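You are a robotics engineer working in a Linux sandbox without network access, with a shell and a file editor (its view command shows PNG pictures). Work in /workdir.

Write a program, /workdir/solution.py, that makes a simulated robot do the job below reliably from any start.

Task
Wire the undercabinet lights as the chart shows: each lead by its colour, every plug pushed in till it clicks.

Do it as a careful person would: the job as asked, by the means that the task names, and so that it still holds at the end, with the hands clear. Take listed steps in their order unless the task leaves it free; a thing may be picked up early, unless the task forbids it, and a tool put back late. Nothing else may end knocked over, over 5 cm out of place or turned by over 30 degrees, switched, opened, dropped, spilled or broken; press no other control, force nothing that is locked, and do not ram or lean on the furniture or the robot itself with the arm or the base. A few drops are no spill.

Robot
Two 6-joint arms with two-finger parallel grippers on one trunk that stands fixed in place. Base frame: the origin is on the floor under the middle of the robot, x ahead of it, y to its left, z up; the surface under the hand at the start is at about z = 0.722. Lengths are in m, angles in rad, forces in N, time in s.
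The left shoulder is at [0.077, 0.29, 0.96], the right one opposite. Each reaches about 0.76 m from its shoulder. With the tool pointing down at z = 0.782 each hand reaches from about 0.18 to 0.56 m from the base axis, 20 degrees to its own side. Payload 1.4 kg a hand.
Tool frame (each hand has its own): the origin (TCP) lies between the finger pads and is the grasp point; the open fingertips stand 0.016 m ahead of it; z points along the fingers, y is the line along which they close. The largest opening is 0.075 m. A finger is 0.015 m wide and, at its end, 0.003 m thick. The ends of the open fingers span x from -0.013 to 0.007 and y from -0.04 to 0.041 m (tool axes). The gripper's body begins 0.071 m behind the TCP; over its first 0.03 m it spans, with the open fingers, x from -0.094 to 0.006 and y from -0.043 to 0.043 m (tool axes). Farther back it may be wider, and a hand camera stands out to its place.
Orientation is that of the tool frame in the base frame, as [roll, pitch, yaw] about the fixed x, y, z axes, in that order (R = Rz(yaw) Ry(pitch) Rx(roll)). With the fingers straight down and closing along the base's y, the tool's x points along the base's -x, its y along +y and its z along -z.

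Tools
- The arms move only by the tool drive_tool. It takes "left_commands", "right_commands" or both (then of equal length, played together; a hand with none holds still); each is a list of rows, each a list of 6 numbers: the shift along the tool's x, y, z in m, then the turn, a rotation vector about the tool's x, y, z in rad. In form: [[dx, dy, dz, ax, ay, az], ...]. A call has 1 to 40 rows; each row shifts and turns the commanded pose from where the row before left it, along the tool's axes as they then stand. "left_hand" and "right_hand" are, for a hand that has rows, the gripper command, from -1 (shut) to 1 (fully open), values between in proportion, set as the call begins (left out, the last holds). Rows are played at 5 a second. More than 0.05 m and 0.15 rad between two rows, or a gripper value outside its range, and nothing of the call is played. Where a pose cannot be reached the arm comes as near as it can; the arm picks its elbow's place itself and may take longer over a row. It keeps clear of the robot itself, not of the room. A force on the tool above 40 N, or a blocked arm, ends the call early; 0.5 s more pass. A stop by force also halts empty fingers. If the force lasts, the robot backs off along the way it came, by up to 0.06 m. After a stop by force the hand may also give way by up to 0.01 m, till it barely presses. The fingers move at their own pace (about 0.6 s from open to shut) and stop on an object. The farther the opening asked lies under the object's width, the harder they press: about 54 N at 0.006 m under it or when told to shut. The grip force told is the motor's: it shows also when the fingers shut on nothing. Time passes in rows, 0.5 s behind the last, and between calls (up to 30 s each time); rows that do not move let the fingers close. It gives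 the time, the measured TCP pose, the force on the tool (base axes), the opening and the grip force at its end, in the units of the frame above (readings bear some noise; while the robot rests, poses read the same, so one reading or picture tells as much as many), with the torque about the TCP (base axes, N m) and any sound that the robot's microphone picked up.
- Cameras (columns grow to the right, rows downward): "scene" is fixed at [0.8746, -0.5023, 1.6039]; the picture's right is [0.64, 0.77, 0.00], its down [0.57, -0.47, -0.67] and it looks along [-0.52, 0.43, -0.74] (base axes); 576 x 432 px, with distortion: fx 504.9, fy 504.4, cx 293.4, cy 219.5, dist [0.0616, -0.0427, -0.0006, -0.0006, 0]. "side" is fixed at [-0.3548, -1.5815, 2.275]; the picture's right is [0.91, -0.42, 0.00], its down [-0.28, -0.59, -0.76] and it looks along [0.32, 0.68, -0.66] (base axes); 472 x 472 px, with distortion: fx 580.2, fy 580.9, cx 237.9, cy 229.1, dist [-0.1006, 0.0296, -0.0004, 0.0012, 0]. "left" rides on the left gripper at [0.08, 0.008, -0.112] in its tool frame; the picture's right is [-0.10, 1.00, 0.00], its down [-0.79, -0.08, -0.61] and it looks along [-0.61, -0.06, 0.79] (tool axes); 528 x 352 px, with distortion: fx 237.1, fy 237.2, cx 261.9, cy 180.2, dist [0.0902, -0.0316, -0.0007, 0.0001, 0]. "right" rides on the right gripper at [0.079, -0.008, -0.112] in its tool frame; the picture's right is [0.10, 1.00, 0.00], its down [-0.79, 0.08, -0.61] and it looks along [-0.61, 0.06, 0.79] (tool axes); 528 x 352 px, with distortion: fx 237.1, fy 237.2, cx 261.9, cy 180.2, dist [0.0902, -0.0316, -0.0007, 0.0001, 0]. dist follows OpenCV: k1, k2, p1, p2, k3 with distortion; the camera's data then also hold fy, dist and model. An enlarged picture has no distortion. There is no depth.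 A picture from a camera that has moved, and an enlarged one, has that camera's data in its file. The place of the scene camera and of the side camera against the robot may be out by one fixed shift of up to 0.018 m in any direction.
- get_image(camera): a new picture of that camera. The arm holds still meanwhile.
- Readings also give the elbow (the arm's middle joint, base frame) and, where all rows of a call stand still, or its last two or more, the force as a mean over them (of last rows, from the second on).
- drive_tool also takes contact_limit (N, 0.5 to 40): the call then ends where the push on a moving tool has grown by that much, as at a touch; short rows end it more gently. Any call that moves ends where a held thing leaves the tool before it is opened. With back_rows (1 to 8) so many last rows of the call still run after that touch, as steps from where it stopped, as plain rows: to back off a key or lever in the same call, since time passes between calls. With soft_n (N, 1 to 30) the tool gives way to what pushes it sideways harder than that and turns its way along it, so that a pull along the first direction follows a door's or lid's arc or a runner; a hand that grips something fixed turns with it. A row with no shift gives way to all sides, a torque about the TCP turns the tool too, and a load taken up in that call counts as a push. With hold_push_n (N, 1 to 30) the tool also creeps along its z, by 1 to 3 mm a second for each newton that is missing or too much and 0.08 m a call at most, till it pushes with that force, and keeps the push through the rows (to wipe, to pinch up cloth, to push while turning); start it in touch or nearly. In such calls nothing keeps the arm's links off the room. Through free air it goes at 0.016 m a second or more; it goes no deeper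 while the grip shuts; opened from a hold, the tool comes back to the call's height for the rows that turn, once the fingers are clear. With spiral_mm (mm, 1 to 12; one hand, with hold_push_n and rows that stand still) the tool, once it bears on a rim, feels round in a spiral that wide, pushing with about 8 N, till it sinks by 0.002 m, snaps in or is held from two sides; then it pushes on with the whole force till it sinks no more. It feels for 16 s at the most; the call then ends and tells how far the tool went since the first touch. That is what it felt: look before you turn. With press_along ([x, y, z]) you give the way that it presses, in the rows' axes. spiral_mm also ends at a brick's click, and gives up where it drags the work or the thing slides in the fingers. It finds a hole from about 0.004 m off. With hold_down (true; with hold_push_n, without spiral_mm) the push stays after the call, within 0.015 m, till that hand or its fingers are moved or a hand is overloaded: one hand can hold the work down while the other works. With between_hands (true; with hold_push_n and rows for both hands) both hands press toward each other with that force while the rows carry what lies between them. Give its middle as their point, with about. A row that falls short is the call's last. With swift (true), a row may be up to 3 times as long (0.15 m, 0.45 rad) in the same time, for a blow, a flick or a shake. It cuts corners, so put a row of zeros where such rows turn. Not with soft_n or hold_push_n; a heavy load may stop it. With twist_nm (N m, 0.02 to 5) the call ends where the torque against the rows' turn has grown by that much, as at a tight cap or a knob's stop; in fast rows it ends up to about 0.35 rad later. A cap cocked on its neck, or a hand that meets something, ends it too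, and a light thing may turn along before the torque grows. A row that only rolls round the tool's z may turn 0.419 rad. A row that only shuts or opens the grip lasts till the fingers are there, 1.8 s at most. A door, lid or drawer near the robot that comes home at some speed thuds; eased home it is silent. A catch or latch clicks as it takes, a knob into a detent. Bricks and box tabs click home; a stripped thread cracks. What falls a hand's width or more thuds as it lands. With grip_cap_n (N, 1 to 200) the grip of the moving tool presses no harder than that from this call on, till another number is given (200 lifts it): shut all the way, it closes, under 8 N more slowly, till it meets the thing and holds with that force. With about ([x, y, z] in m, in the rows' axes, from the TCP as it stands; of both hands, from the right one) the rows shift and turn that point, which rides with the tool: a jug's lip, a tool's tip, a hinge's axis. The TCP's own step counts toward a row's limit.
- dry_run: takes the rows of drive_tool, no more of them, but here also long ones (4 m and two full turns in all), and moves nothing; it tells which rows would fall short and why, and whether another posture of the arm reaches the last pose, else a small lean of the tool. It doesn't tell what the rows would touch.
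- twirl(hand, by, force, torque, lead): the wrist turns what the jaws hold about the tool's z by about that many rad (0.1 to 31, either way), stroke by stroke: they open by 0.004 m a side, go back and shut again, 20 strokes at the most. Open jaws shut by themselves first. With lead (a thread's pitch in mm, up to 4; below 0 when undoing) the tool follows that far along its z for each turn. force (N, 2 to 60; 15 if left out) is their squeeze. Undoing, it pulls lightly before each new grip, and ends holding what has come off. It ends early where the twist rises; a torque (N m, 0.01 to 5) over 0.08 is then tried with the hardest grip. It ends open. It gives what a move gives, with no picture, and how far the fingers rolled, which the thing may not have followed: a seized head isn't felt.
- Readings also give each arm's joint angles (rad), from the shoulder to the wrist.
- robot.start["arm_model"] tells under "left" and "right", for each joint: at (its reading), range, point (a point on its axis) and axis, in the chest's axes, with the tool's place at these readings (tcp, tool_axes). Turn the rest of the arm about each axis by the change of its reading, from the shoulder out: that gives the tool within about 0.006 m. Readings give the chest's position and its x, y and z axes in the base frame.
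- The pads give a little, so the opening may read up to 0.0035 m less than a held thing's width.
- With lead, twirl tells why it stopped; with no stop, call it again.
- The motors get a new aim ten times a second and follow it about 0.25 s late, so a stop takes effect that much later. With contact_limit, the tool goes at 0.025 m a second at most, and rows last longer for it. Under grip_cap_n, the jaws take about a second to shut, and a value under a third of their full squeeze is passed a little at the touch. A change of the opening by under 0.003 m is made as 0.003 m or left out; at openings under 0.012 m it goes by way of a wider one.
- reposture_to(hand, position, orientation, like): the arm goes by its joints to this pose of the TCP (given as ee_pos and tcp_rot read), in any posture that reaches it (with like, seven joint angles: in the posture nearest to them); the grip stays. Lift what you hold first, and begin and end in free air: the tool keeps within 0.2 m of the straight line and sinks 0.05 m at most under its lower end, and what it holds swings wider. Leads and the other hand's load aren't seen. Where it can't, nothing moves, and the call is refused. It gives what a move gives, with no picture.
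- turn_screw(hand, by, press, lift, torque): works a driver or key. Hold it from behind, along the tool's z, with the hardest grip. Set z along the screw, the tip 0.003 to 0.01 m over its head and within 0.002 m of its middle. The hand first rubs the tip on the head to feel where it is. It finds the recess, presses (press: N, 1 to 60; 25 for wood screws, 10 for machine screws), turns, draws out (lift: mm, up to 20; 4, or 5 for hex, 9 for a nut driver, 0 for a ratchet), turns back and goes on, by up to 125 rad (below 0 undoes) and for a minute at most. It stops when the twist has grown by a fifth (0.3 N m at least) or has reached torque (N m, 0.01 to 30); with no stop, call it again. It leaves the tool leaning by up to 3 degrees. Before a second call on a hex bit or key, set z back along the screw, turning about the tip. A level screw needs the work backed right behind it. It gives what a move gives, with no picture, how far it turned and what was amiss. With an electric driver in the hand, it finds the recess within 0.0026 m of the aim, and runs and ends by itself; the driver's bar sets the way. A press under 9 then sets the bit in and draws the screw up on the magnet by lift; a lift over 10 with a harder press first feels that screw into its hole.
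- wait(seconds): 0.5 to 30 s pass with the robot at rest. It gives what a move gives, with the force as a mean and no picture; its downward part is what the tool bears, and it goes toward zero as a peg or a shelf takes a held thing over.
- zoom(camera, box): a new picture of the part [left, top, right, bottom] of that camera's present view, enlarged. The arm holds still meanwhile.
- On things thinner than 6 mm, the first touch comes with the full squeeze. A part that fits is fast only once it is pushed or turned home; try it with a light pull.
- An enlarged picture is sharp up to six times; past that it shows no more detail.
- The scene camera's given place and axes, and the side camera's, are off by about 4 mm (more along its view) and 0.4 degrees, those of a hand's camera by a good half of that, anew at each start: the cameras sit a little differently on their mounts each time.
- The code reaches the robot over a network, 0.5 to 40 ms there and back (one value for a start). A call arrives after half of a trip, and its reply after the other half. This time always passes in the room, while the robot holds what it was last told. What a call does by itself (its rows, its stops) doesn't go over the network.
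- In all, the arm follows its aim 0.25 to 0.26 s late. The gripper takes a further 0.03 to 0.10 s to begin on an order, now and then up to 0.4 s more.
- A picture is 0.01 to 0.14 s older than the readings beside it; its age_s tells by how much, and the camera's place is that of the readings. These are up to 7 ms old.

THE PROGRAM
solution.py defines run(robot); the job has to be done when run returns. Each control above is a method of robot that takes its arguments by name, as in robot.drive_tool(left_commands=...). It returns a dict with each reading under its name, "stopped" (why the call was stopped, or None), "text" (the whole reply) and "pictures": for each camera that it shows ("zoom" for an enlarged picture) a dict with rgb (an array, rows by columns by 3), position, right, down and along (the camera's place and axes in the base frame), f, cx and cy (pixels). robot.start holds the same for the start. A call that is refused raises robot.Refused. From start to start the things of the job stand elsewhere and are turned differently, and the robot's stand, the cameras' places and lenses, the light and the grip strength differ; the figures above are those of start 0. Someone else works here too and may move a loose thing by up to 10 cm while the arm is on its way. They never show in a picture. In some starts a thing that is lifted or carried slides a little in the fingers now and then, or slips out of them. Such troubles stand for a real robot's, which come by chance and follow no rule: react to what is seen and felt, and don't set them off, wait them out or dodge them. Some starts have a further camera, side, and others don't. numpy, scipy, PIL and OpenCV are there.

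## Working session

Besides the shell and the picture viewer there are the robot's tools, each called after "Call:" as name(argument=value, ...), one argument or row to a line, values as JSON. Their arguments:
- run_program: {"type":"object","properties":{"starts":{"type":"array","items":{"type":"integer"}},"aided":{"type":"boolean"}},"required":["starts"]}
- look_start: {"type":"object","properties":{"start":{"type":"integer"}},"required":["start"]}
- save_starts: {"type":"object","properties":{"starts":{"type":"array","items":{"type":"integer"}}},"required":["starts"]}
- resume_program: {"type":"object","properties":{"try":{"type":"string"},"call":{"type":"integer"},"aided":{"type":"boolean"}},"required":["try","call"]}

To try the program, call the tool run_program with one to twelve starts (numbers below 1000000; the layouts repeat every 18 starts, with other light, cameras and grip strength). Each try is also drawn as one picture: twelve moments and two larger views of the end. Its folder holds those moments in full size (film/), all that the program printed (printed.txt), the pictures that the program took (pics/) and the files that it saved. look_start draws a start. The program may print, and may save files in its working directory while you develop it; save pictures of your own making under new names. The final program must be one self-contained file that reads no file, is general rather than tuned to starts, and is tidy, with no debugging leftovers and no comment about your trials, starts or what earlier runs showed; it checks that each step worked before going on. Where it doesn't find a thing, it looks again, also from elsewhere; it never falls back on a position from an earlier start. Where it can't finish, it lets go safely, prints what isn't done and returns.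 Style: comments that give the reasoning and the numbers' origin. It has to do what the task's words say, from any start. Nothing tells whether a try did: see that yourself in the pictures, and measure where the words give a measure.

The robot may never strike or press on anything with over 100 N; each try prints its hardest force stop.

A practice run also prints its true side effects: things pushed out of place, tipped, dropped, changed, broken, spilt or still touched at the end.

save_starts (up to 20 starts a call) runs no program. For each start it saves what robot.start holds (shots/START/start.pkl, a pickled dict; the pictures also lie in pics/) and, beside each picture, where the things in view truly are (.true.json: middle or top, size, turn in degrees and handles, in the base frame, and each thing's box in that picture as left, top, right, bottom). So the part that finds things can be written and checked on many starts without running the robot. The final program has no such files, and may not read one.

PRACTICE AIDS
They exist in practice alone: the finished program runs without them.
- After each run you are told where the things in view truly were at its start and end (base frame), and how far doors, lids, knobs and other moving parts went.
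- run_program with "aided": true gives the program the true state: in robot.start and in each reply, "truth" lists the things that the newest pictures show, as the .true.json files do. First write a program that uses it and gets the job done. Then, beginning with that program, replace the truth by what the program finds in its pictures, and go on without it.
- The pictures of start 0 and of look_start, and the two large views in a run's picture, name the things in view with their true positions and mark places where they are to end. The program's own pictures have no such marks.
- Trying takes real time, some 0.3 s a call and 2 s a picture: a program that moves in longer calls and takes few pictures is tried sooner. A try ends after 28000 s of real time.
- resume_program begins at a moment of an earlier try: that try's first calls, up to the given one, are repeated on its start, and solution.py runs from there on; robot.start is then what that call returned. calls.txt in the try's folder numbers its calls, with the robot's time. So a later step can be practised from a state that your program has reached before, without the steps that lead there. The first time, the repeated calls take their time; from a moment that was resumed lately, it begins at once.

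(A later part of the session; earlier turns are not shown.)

Call:
run_program(
  starts=[120,121,122,123,124,125,126,127,128,129,130,131],
)

```text
start 120: the program ran to its end; ended at 643 s after 515 calls; force stops 0; side effects: none; picture: runs/043_start120/film.png
truly, at the start (base frame, m): red lead middle [0.371, 0.495, 0.725]; red plug middle [0.246, 0.454, 0.729], turned -63.0 degrees; red plug middle [0.266, 0.417, 0.729], turned -63.0 degrees; blue lead middle [0.42, 0.319, 0.725]; blue plug middle [0.296, 0.345, 0.729], turned -102.0 degrees; blue plug middle [0.287, 0.303, 0.729], turned -102.0 degrees; green lead middle [0.365, -0.278, 0.725]; green plug middle [0.239, -0.23, 0.729], turned -84.0 degrees; green plug middle [0.244, -0.271, 0.729], turned -84.0 degrees; yellow lead middle [0.44, -0.432, 0.725]; yellow plug middle [0.308, -0.433, 0.729], turned -80.0 degrees; yellow plug middle [0.315, -0.474, 0.729], turned -80.0 degrees; wiring chart middle [0.668, -0.064, 0.855], turned -93.0 degrees
truly, at the end (base frame, m): red lead middle [0.295, 0.144, 0.742]; red plug middle [0.416, 0.072, 0.758], turned 80.0 degrees; red plug middle [0.416, 0.243, 0.758], turned 90.0 degrees; blue lead middle [0.297, 0.046, 0.735]; blue plug middle [0.416, -0.02, 0.758], turned 90.0 degrees; blue plug middle [0.416, 0.148, 0.758], turned 91.0 degrees; green lead middle [0.311, -0.05, 0.738]; green plug middle [0.416, -0.142, 0.758], turned 90.0 degrees; green plug middle [0.416, -0.066, 0.758], turned 111.0 degrees; yellow lead middle [0.305, -0.103, 0.739]; yellow plug middle [0.416, -0.23, 0.758], turned 89.0 degrees; yellow plug middle [0.416, 0.026, 0.758], turned 90.0 degrees
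All eight plugs are in.

start 121: the program ran to its end; ended at 1127 s after 816 calls; force stops 0; side effects: none; picture: runs/043_start121/film.png
truly, at the start (base frame, m): red lead middle [0.541, 0.332, 0.725]; red plug middle [0.411, 0.355, 0.729], turned -91.0 degrees; red plug middle [0.411, 0.313, 0.729], turned -91.0 degrees; blue lead middle [0.425, 0.308, 0.751]; blue plug middle [0.313, 0.365, 0.729], turned -104.0 degrees; blue plug middle [0.302, 0.324, 0.729], turned -104.0 degrees; green lead middle [0.419, -0.342, 0.725]; green plug middle [0.304, -0.277, 0.729], turned -110.0 degrees; green plug middle [0.289, -0.316, 0.729], turned -110.0 degrees; yellow lead middle [0.545, -0.511, 0.725]; yellow plug middle [0.425, -0.459, 0.729], turned -104.0 degrees; yellow plug middle [0.414, -0.5, 0.729], turned -104.0 degrees; wiring chart middle [0.738, -0.067, 0.855], turned -73.0 degrees
truly, at the end (base frame, m): red lead middle [0.294, 0.156, 0.737]; red plug middle [0.416, 0.072, 0.758], turned 90.0 degrees; red plug middle [0.416, 0.243, 0.758], turned 91.0 degrees; blue lead middle [0.296, 0.057, 0.735]; blue plug middle [0.416, -0.02, 0.758], turned 90.0 degrees; blue plug middle [0.416, 0.148, 0.758], turned 109.0 degrees; green lead middle [0.292, -0.085, 0.735]; green plug middle [0.415, -0.142, 0.758], turned 89.0 degrees; green plug middle [0.416, -0.066, 0.758], turned 90.0 degrees; yellow lead middle [0.305, -0.099, 0.739]; yellow plug middle [0.416, -0.23, 0.758], turned 89.0 degrees; yellow plug middle [0.416, 0.026, 0.758], turned 90.0 degrees
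All eight plugs are in.

start 122: the program ran to its end; ended at 678 s after 543 calls; force stops 0; side effects: none; picture: runs/043_start122/film.png
truly, at the start (base frame, m): red lead middle [0.444, 0.53, 0.725]; red plug middle [0.312, 0.521, 0.729], turned -77.0 degrees; red plug middle [0.321, 0.48, 0.729], turned -77.0 degrees; blue lead middle [0.369, 0.389, 0.725]; blue plug middle [0.247, 0.437, 0.729], turned -103.0 degrees; blue plug middle [0.237, 0.396, 0.729], turned -103.0 degrees; green lead middle [0.366, -0.287, 0.725]; green plug middle [0.236, -0.267, 0.729], turned -89.0 degrees; green plug middle [0.236, -0.309, 0.729], turned -89.0 degrees; yellow lead middle [0.56, -0.404, 0.725]; yellow plug middle [0.431, -0.377, 0.729], turned -92.0 degrees; yellow plug middle [0.43, -0.419, 0.729], turned -92.0 degrees
truly, at the end (base frame, m): red lead middle [0.295, 0.196, 0.737]; red plug middle [0.416, 0.122, 0.758], turned 90.0 degrees; red plug middle [0.416, 0.293, 0.758], turned 90.0 degrees; blue lead middle [0.296, 0.108, 0.734]; blue plug middle [0.416, 0.03, 0.758], turned 90.0 degrees; blue plug middle [0.416, 0.198, 0.758], turned 91.0 degrees; green lead middle [0.298, -0.021, 0.737]; green plug middle [0.416, -0.092, 0.758], turned 90.0 degrees; green plug middle [0.415, -0.016, 0.758], turned 97.0 degrees; yellow lead middle [0.305, -0.049, 0.739]; yellow plug middle [0.416, -0.18, 0.758], turned 89.0 degrees; yellow plug middle [0.416, 0.076, 0.758], turned 90.0 degrees
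All eight plugs are in.

start 123: the program ran to its end; ended at 783 s after 601 calls; force stops 0; side effects: none; picture: runs/043_start123/film.png
truly, at the start (base frame, m): red lead middle [0.534, 0.393, 0.725]; red plug middle [0.405, 0.419, 0.729], turned -92.0 degrees; red plug middle [0.404, 0.377, 0.729], turned -92.0 degrees; blue lead middle [0.427, 0.263, 0.725]; blue plug middle [0.321, 0.238, 0.729], turned -100.0 degrees; blue plug middle [0.314, 0.197, 0.729], turned -100.0 degrees; green lead middle [0.47, -0.363, 0.725]; green plug middle [0.351, -0.305, 0.729], turned -74.0 degrees; green plug middle [0.363, -0.345, 0.729], turned -74.0 degrees; yellow lead middle [0.378, -0.381, 0.725]; yellow plug middle [0.246, -0.361, 0.729], turned -64.0 degrees; yellow plug middle [0.265, -0.398, 0.729], turned -64.0 degrees
truly, at the end (base frame, m): red lead middle [0.294, 0.102, 0.735]; red plug middle [0.416, 0.022, 0.758], turned 90.0 degrees; red plug middle [0.415, 0.193, 0.757], turned 90.0 degrees; blue lead middle [0.308, -0.017, 0.734]; blue plug middle [0.416, -0.07, 0.758], turned 90.0 degrees; blue plug middle [0.416, 0.098, 0.758], turned 90.0 degrees; green lead middle [0.314, -0.096, 0.737]; green plug middle [0.416, -0.192, 0.758], turned 90.0 degrees; green plug middle [0.416, -0.116, 0.758], turned 90.0 degrees; yellow lead middle [0.308, -0.14, 0.739]; yellow plug middle [0.415, -0.28, 0.758], turned 90.0 degrees; yellow plug middle [0.416, -0.024, 0.758], turned 91.0 degrees
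All eight plugs are in.

start 124: the program ran to its end; ended at 637 s after 511 calls; force stops 0; side effects: none; picture: runs/043_start124/film.png
truly, at the start (base frame, m): red lead middle [0.448, 0.402, 0.725]; red plug middle [0.316, 0.408, 0.729], turned -83.0 degrees; red plug middle [0.321, 0.366, 0.729], turned -83.0 degrees; blue lead middle [0.482, 0.196, 0.751]; blue plug middle [0.39, 0.265, 0.729], turned -110.0 degrees; blue plug middle [0.375, 0.225, 0.729], turned -110.0 degrees; green lead middle [0.458, -0.367, 0.725]; green plug middle [0.352, -0.287, 0.729], turned -101.0 degrees; green plug middle [0.344, -0.328, 0.729], turned -101.0 degrees; yellow lead middle [0.542, -0.479, 0.725]; yellow plug middle [0.414, -0.507, 0.729], turned -69.0 degrees; yellow plug middle [0.429, -0.546, 0.729], turned -69.0 degrees
truly, at the end (base frame, m): red lead middle [0.295, 0.097, 0.737]; red plug middle [0.416, 0.022, 0.758], turned 90.0 degrees; red plug middle [0.416, 0.193, 0.758], turned 90.0 degrees; blue lead middle [0.305, 0.022, 0.734]; blue plug middle [0.416, -0.07, 0.758], turned 90.0 degrees; blue plug middle [0.416, 0.098, 0.758], turned 80.0 degrees; green lead middle [0.306, -0.106, 0.735]; green plug middle [0.415, -0.192, 0.758], turned 89.0 degrees; green plug middle [0.416, -0.116, 0.758], turned 90.0 degrees; yellow lead middle [0.305, -0.153, 0.739]; yellow plug middle [0.415, -0.28, 0.758], turned 90.0 degrees; yellow plug middle [0.416, -0.024, 0.758], turned 90.0 degrees
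All eight plugs are in.

start 125: the program ran to its end; ended at 821 s after 646 calls; force stops 0; side effects: none; picture: runs/043_start125/film.png
truly, at the start (base frame, m): red lead middle [0.64, 0.443, 0.725]; red plug middle [0.518, 0.395, 0.729], turned -59.0 degrees; red plug middle [0.539, 0.359, 0.729], turned -59.0 degrees; blue lead middle [0.478, 0.21, 0.725]; blue plug middle [0.361, 0.232, 0.729], turned -113.0 degrees; blue plug middle [0.345, 0.193, 0.729], turned -113.0 degrees; green lead middle [0.565, -0.41, 0.725]; green plug middle [0.446, -0.357, 0.729], turned -67.0 degrees; green plug middle [0.463, -0.395, 0.729], turned -67.0 degrees; yellow lead middle [0.487, -0.452, 0.725]; yellow plug middle [0.373, -0.382, 0.729], turned -105.0 degrees; yellow plug middle [0.362, -0.423, 0.729], turned -105.0 degrees
truly, at the end (base frame, m): red lead middle [0.393, 0.049, 0.737]; red plug middle [0.516, -0.028, 0.758], turned 90.0 degrees; red plug middle [0.516, 0.143, 0.757], turned 90.0 degrees; blue lead middle [0.401, -0.063, 0.734]; blue plug middle [0.515, -0.12, 0.758], turned 89.0 degrees; blue plug middle [0.516, 0.048, 0.758], turned 90.0 degrees; green lead middle [0.413, -0.154, 0.746]; green plug middle [0.515, -0.242, 0.758], turned 138.0 degrees; green plug middle [0.516, -0.166, 0.758], turned 90.0 degrees; yellow lead middle [0.405, -0.195, 0.74]; yellow plug middle [0.515, -0.33, 0.758], turned 90.0 degrees; yellow plug middle [0.516, -0.074, 0.758], turned 90.0 degrees
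Trying anew: the left hand doesn't get to where it is sent
All eight plugs are in.

start 126: the program ran to its end; ended at 647 s after 510 calls; force stops 0; side effects: none; picture: runs/043_start126/film.png
truly, at the start (base frame, m): red lead middle [0.502, 0.394, 0.725]; red plug middle [0.41, 0.488, 0.729], turned -126.0 degrees; red plug middle [0.385, 0.454, 0.729], turned -126.0 degrees; blue lead middle [0.363, 0.403, 0.73]; blue plug middle [0.234, 0.381, 0.729], turned -70.0 degrees; blue plug middle [0.248, 0.341, 0.729], turned -70.0 degrees; green lead middle [0.39, -0.284, 0.725]; green plug middle [0.258, -0.258, 0.729], turned -68.0 degrees; green plug middle [0.274, -0.297, 0.729], turned -68.0 degrees; yellow lead middle [0.353, -0.467, 0.725]; yellow plug middle [0.237, -0.405, 0.729], turned -109.0 degrees; yellow plug middle [0.223, -0.445, 0.729], turned -109.0 degrees
truly, at the end (base frame, m): red lead middle [0.298, 0.139, 0.738]; red plug middle [0.416, 0.072, 0.758], turned 88.0 degrees; red plug middle [0.416, 0.243, 0.758], turned 90.0 degrees; blue lead middle [0.296, 0.056, 0.735]; blue plug middle [0.416, -0.02, 0.758], turned 90.0 degrees; blue plug middle [0.416, 0.148, 0.758], turned 91.0 degrees; green lead middle [0.302, -0.064, 0.734]; green plug middle [0.416, -0.142, 0.758], turned 90.0 degrees; green plug middle [0.416, -0.066, 0.758], turned 90.0 degrees; yellow lead middle [0.306, -0.1, 0.738]; yellow plug middle [0.416, -0.23, 0.758], turned 90.0 degrees; yellow plug middle [0.416, 0.026, 0.758], turned 90.0 degrees
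All eight plugs are in.

start 127: the program ran to its end; ended at 683 s after 542 calls; force stops 0; side effects: none; picture: runs/043_start127/film.png
truly, at the start (base frame, m): red lead middle [0.597, 0.628, 0.725]; red plug middle [0.477, 0.573, 0.729], turned -56.0 degrees; red plug middle [0.5, 0.539, 0.729], turned -56.0 degrees; blue lead middle [0.573, 0.456, 0.725]; blue plug middle [0.442, 0.472, 0.729], turned -88.0 degrees; blue plug middle [0.444, 0.43, 0.729], turned -88.0 degrees; green lead middle [0.436, -0.192, 0.725]; green plug middle [0.333, -0.11, 0.729], turned -119.0 degrees; green plug middle [0.312, -0.146, 0.729], turned -119.0 degrees; yellow lead middle [0.465, -0.339, 0.725]; yellow plug middle [0.341, -0.296, 0.729], turned -100.0 degrees; yellow plug middle [0.334, -0.338, 0.729], turned -100.0 degrees
truly, at the end (base frame, m): red lead middle [0.344, 0.247, 0.738]; red plug middle [0.466, 0.172, 0.758], turned 90.0 degrees; red plug middle [0.466, 0.342, 0.758], turned 91.0 degrees; blue lead middle [0.348, 0.146, 0.736]; blue plug middle [0.466, 0.08, 0.758], turned 86.0 degrees; blue plug middle [0.466, 0.247, 0.758], turned 91.0 degrees; green lead middle [0.341, 0.013, 0.735]; green plug middle [0.466, -0.042, 0.758], turned 90.0 degrees; green plug middle [0.466, 0.034, 0.758], turned 90.0 degrees; yellow lead middle [0.356, 0.004, 0.739]; yellow plug middle [0.466, -0.13, 0.758], turned 90.0 degrees; yellow plug middle [0.466, 0.126, 0.758], turned 129.0 degrees
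All eight plugs are in.

start 128: the program ran to its end; ended at 644 s after 518 calls; force stops 0; side effects: none; picture: runs/043_start128/film.png
truly, at the start (base frame, m): red lead middle [0.463, 0.491, 0.725]; red plug middle [0.332, 0.504, 0.729], turned -87.0 degrees; red plug middle [0.334, 0.462, 0.729], turned -87.0 degrees; blue lead middle [0.473, 0.394, 0.725]; blue plug middle [0.357, 0.332, 0.729], turned -53.0 degrees; blue plug middle [0.382, 0.298, 0.729], turned -53.0 degrees; green lead middle [0.396, -0.294, 0.725]; green plug middle [0.3, -0.203, 0.729], turned -124.0 degrees; green plug middle [0.277, -0.238, 0.729], turned -124.0 degrees; yellow lead middle [0.404, -0.408, 0.725]; yellow plug middle [0.273, -0.422, 0.729], turned -75.0 degrees; yellow plug middle [0.284, -0.462, 0.729], turned -75.0 degrees; wiring chart middle [0.72, 0.137, 0.855], turned -70.0 degrees
truly, at the end (base frame, m): red lead middle [0.297, 0.14, 0.739]; red plug middle [0.416, 0.072, 0.758], turned 78.0 degrees; red plug middle [0.416, 0.243, 0.758], turned 90.0 degrees; blue lead middle [0.295, 0.057, 0.735]; blue plug middle [0.416, -0.02, 0.758], turned 90.0 degrees; blue plug middle [0.416, 0.148, 0.758], turned 91.0 degrees; green lead middle [0.292, -0.085, 0.735]; green plug middle [0.416, -0.142, 0.758], turned 90.0 degrees; green plug middle [0.416, -0.066, 0.758], turned 90.0 degrees; yellow lead middle [0.306, -0.103, 0.74]; yellow plug middle [0.416, -0.23, 0.758], turned 90.0 degrees; yellow plug middle [0.416, 0.026, 0.758], turned 90.0 degrees
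All eight plugs are in.

start 129: the program ran to its end; ended at 651 s after 522 calls; force stops 0; side effects: none; picture: runs/043_start129/film.png
truly, at the start (base frame, m): red lead middle [0.408, 0.5, 0.725]; red plug middle [0.302, 0.578, 0.729], turned -117.0 degrees; red plug middle [0.283, 0.54, 0.729], turned -117.0 degrees; blue lead middle [0.412, 0.251, 0.749]; blue plug middle [0.38, 0.374, 0.729], turned -121.0 degrees; blue plug middle [0.358, 0.338, 0.729], turned -121.0 degrees; green lead middle [0.423, -0.199, 0.725]; green plug middle [0.293, -0.166, 0.729], turned -86.0 degrees; green plug middle [0.296, -0.208, 0.729], turned -86.0 degrees; yellow lead middle [0.554, -0.299, 0.725]; yellow plug middle [0.423, -0.286, 0.729], turned -86.0 degrees; yellow plug middle [0.426, -0.328, 0.729], turned -86.0 degrees
truly, at the end (base frame, m): red lead middle [0.295, 0.254, 0.736]; red plug middle [0.416, 0.172, 0.758], turned 90.0 degrees; red plug middle [0.416, 0.343, 0.758], turned 90.0 degrees; blue lead middle [0.314, 0.188, 0.74]; blue plug middle [0.416, 0.08, 0.758], turned -164.0 degrees; blue plug middle [0.416, 0.248, 0.758], turned 91.0 degrees; green lead middle [0.298, 0.03, 0.735]; green plug middle [0.416, -0.042, 0.758], turned 90.0 degrees; green plug middle [0.416, 0.034, 0.758], turned 90.0 degrees; yellow lead middle [0.306, 0.001, 0.739]; yellow plug middle [0.416, -0.13, 0.758], turned 90.0 degrees; yellow plug middle [0.416, 0.126, 0.758], turned 90.0 degrees
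All eight plugs are in.

start 130: the program ran to its end; ended at 816 s after 631 calls; force stops 0; side effects: none; picture: runs/043_start130/film.png
truly, at the start (base frame, m): red lead middle [0.602, 0.621, 0.725]; red plug middle [0.47, 0.62, 0.729], turned -80.0 degrees; red plug middle [0.477, 0.579, 0.729], turned -80.0 degrees; blue lead middle [0.444, 0.504, 0.725]; blue plug middle [0.325, 0.447, 0.729], turned -55.0 degrees; blue plug middle [0.349, 0.412, 0.729], turned -55.0 degrees; green lead middle [0.445, -0.126, 0.725]; green plug middle [0.338, -0.082, 0.729], turned -52.0 degrees; green plug middle [0.364, -0.115, 0.729], turned -52.0 degrees; yellow lead middle [0.534, -0.322, 0.725]; yellow plug middle [0.412, -0.272, 0.729], turned -103.0 degrees; yellow plug middle [0.402, -0.313, 0.729], turned -103.0 degrees
truly, at the end (base frame, m): red lead middle [0.394, 0.248, 0.737]; red plug middle [0.516, 0.172, 0.758], turned 90.0 degrees; red plug middle [0.516, 0.343, 0.758], turned 91.0 degrees; blue lead middle [0.395, 0.157, 0.734]; blue plug middle [0.516, 0.08, 0.758], turned 90.0 degrees; blue plug middle [0.516, 0.248, 0.758], turned 91.0 degrees; green lead middle [0.425, 0.062, 0.738]; green plug middle [0.516, -0.042, 0.758], turned 90.0 degrees; green plug middle [0.516, 0.034, 0.758], turned 90.0 degrees; yellow lead middle [0.405, 0.0, 0.737]; yellow plug middle [0.516, -0.13, 0.757], turned 90.0 degrees; yellow plug middle [0.516, 0.126, 0.758], turned 91.0 degrees
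All eight plugs are in.

start 131: the program ran to its end; ended at 663 s after 533 calls; force stops 0; side effects: none; picture: runs/043_start131/film.png
truly, at the start (base frame, m): red lead middle [0.56, 0.331, 0.725]; red plug middle [0.439, 0.382, 0.729], turned -104.0 degrees; red plug middle [0.429, 0.342, 0.729], turned -104.0 degrees; blue lead middle [0.392, 0.195, 0.725]; blue plug middle [0.267, 0.153, 0.729], turned -62.0 degrees; blue plug middle [0.287, 0.116, 0.729], turned -62.0 degrees; green lead middle [0.394, -0.466, 0.725]; green plug middle [0.296, -0.378, 0.729], turned -123.0 degrees; green plug middle [0.273, -0.413, 0.729], turned -123.0 degrees; yellow lead middle [0.398, -0.437, 0.727]; yellow plug middle [0.28, -0.488, 0.729], turned -57.0 degrees; yellow plug middle [0.303, -0.523, 0.729], turned -57.0 degrees
truly, at the end (base frame, m): red lead middle [0.346, 0.04, 0.74]; red plug middle [0.466, -0.028, 0.758], turned 88.0 degrees; red plug middle [0.466, 0.143, 0.758], turned 90.0 degrees; blue lead middle [0.344, -0.041, 0.736]; blue plug middle [0.466, -0.12, 0.758], turned 90.0 degrees; blue plug middle [0.466, 0.048, 0.758], turned 90.0 degrees; green lead middle [0.342, -0.186, 0.735]; green plug middle [0.466, -0.242, 0.758], turned 90.0 degrees; green plug middle [0.466, -0.166, 0.758], turned 90.0 degrees; yellow lead middle [0.354, -0.204, 0.74]; yellow plug middle [0.466, -0.33, 0.758], turned 90.0 degrees; yellow plug middle [0.466, -0.074, 0.758], turned 90.0 degrees
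All eight plugs are in.
```

View /workdir/runs/043_start129/film.png

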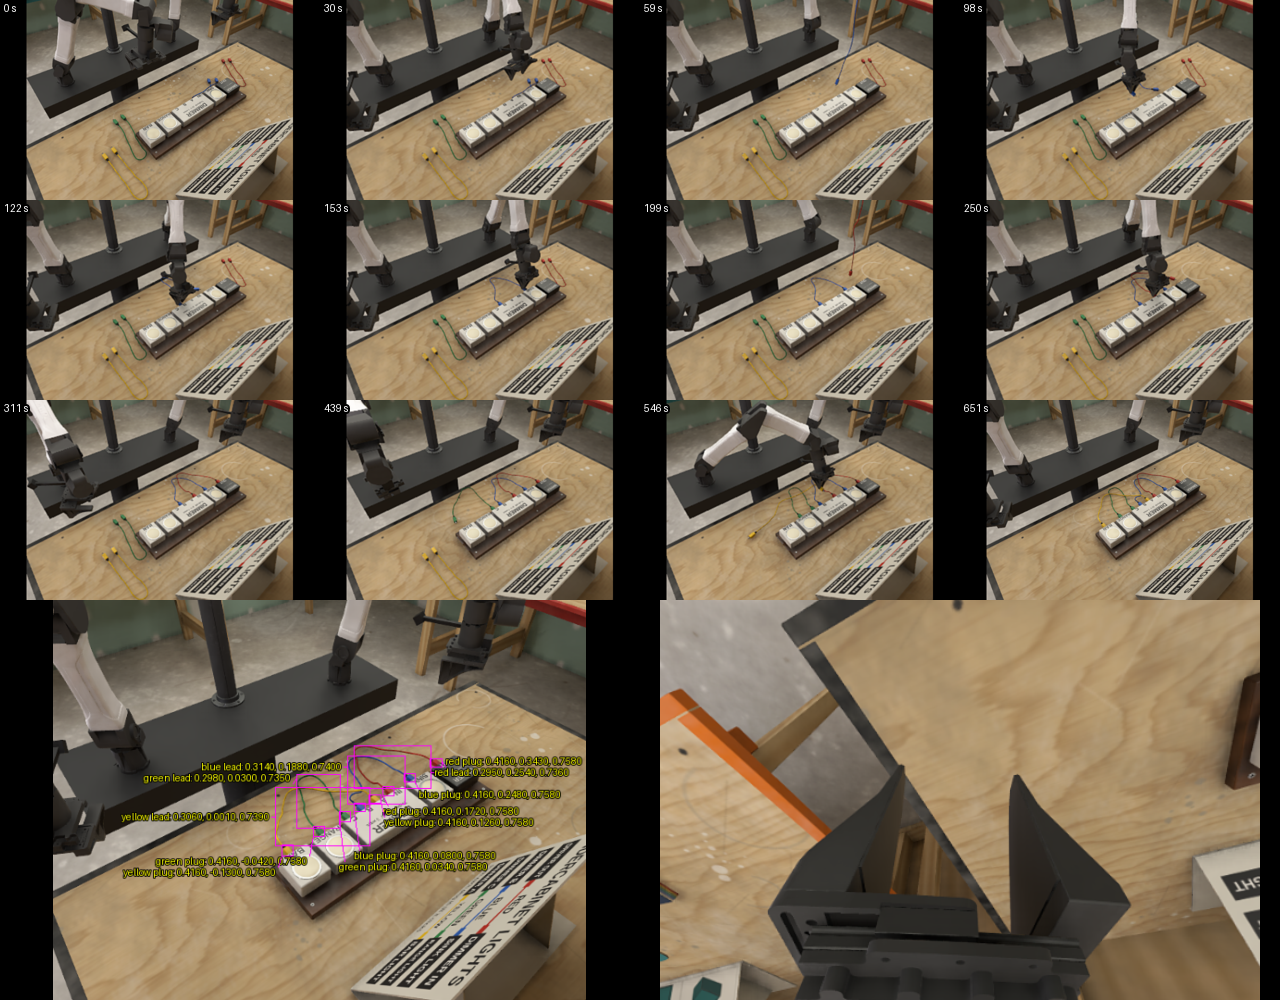

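```bash
cd /workdir && ls runs/043_start129 runs/043_start129/film; ls runs/043_start129/pics | tail -8; cat runs/043_start129/printed.txt; tail -5 runs/043_start129/calls.txt | cut -c1-300; for s in $(seq 120 131); do echo -n "$s: "; grep -ci click runs/043_start$s/calls.txt; done
```

```text
runs/043_start129:
calls.txt
film
film.png
pics
printed.txt
solution.py

runs/043_start129/film:
00_0s.png
01_30s.png
02_59s.png
03_98s.png
04_122s.png
05_153s.png
06_199s.png
07_250s.png
08_311s.png
09_439s.png
10_546s.png
11_651s.png
564_left.json
564_left.png
565_zoom.json
565_zoom.png
567_left.json
567_left.png
568_zoom.json
568_zoom.png
All eight plugs are in.
518 645.5 s zoom
519 648.5 s drive_tool
520 648.5 s get_image
521 648.5 s zoom
522 651.1 s drive_tool
120: 0
121: 0
122: 0
123: 0
124: 0
125: 0
126: 0
127: 0
128: 0
129: 0
130: 0
131: 0
```

```bash
cd /workdir && python3 - <<'E'
import glob, cv2, numpy as np
rows=[]
for s in (125,127,129):
    z=sorted(glob.glob(f'runs/043_start{s}/pics/*_zoom.png'))[-4:]
    ims=[cv2.resize(cv2.imread(p),(450,300)) for p in z]
    print(s,z)
    rows.append(np.hstack(ims))
cv2.imwrite('tmp/last_zooms.png',np.vstack(rows))
E
grep -n "def inspect" -A45 solution.py | head -120; grep -n "def run" -B2 -A40 solution.py
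```

```text
125 ['runs/043_start125/pics/686_zoom.png', 'runs/043_start125/pics/689_zoom.png', 'runs/043_start125/pics/692_zoom.png', 'runs/043_start125/pics/695_zoom.png']
127 ['runs/043_start127/pics/578_zoom.png', 'runs/043_start127/pics/581_zoom.png', 'runs/043_start127/pics/584_zoom.png', 'runs/043_start127/pics/587_zoom.png']
129 ['runs/043_start129/pics/559_zoom.png', 'runs/043_start129/pics/562_zoom.png', 'runs/043_start129/pics/565_zoom.png', 'runs/043_start129/pics/568_zoom.png']
1612:    def inspect(self, colour, socket):
1613-        """Look down on a socket. Gives its plug's pose, or None; an open hole is noted as still to be done."""
1614-        arm, home = self.arm, at_socket(socket, SEATED)
1615-        guesses = [rolled(shifted(home, (-out, 0, 0)), roll) for out in (0, 0.005) for roll in (0, 0.4, -0.4, 0.78)]
1616-        for x, pitch in ((-0.07, 0.1), (-0.11, 0.2)):  # if the first look tells nothing, a second from farther back
1617-            lookout = arm.above(hand_pose((x, home[1, 3], CRUISE_HEIGHT), 0, pitch), CRUISE_HEIGHT)
1618-            arm.travel(lookout, opening=0.06, rest=6)
1619-            if not arm.take_bearings():
1620-                continue
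1621-            view = arm.look(home[:3, 3], 3.5)
1622-            view.hide_gripper(view.mount, arm.width)
1623-            fit = fit_plug(view, colour, guesses, (0.003, 0.0005, 0.0003, 0.2, 0.03, 0.03))
1624-            if fit.share > 0.35:
1625-                return fit.frame
1626-            if fit_socket(view, socket).share > 0.5:
1627-                del self.seated[socket]
1628-                break
1629-        return None
1630-
1631-    def make_sure(self, colour, socket):
1632-        """See that the plug's body is up against the face, and take it anew and push again if it isn't."""
1633-        arm, plug = self.arm, self.inspect(colour, socket)
1634-        if plug is not None and plug[0, 3] < SEATED - 0.0003:  # a plug that is home is seen at 0 to 1 mm past its place
1635-            held = inverse(grip_on_plug(False, 0.55))
1636-            push = Push(arm, held, at_socket(socket, 0, self.grips.roll(socket, held) or 0))
1637-            arm.move(self.grips.hover(push.tool_at(plug[0, 3])), opening=OPENINGS[1])
1638-            arm.take_bearings()
1639-            self.close_on(push.tool_at(plug[0, 3]), OPENINGS[1])
1640-            arm.sounds = ""
1641-            push.press_home(self.seated[socket])
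1642-            push.relax()
1643-            self.let_go()
1644-            plug = self.inspect(colour, socket)
1645-        # A latched plug that sits askew seems up to 1 mm out, one that only rests against the catch 5 mm.
1646-        self.confirmed[socket] = plug is not None and plug[0, 3] > SEATED - 0.002
1647-
1648-    # -- a lead
1649-
1650-    def advance(self, colour, mishaps):
1651-        """Look at a lead and take the next step with it. After two mishaps in a row it is moved by its cord."""
1652-        self.use(side_of(colour))
1653-        sockets, sight = self.open_sockets(colour), self.survey(colour)
1654-        plugs, by_cord = sight.plugs, mishaps % 3 == 2
1655-        facing_robot = len(sockets) == 2 and len(plugs) > 0 and np.mean([plug[0, 0] for plug in plugs]) < -0.5
1656-        if not by_cord and not facing_robot:
1657-            for plug, socket in zip(plugs, sockets):
1712-                self.make_sure(colour, socket)
1713-
1714:    def run(self):
1715-        """Wire all leads and look at every socket again; a second round is for what has come out or was left."""
1716-        # On each side the lead with the inner sockets goes first, so that the other is laid over its loop.
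1717-        order = sorted(CHART, key=lambda colour: (side_of(colour), abs(SOCKET_Y[CHART[colour][1]])))
1718-        for _ in range(2):
1719-            for colour in order:
1720-                self.wire(colour)
1721-            for colour in order[::-1]:
1722-                self.attempt(self.review, colour)
1723-            if len(self.seated) == len(SOCKET_Y):
1724-                break
1725-        if self.arm is not None:
1726-            self.attempt(self.park, self.arm)
1727-        missing = ["%s in %s" % (colour, socket) for colour, sockets in CHART.items()
1728-                   for socket in sockets if not self.confirmed.get(socket)]
1729-        print("Not done, or not seen to be home: " + ", ".join(missing) if missing else "All eight plugs are in.")
1730-
1731-
1732:def run(robot):
1733-    Job(robot).run()
```

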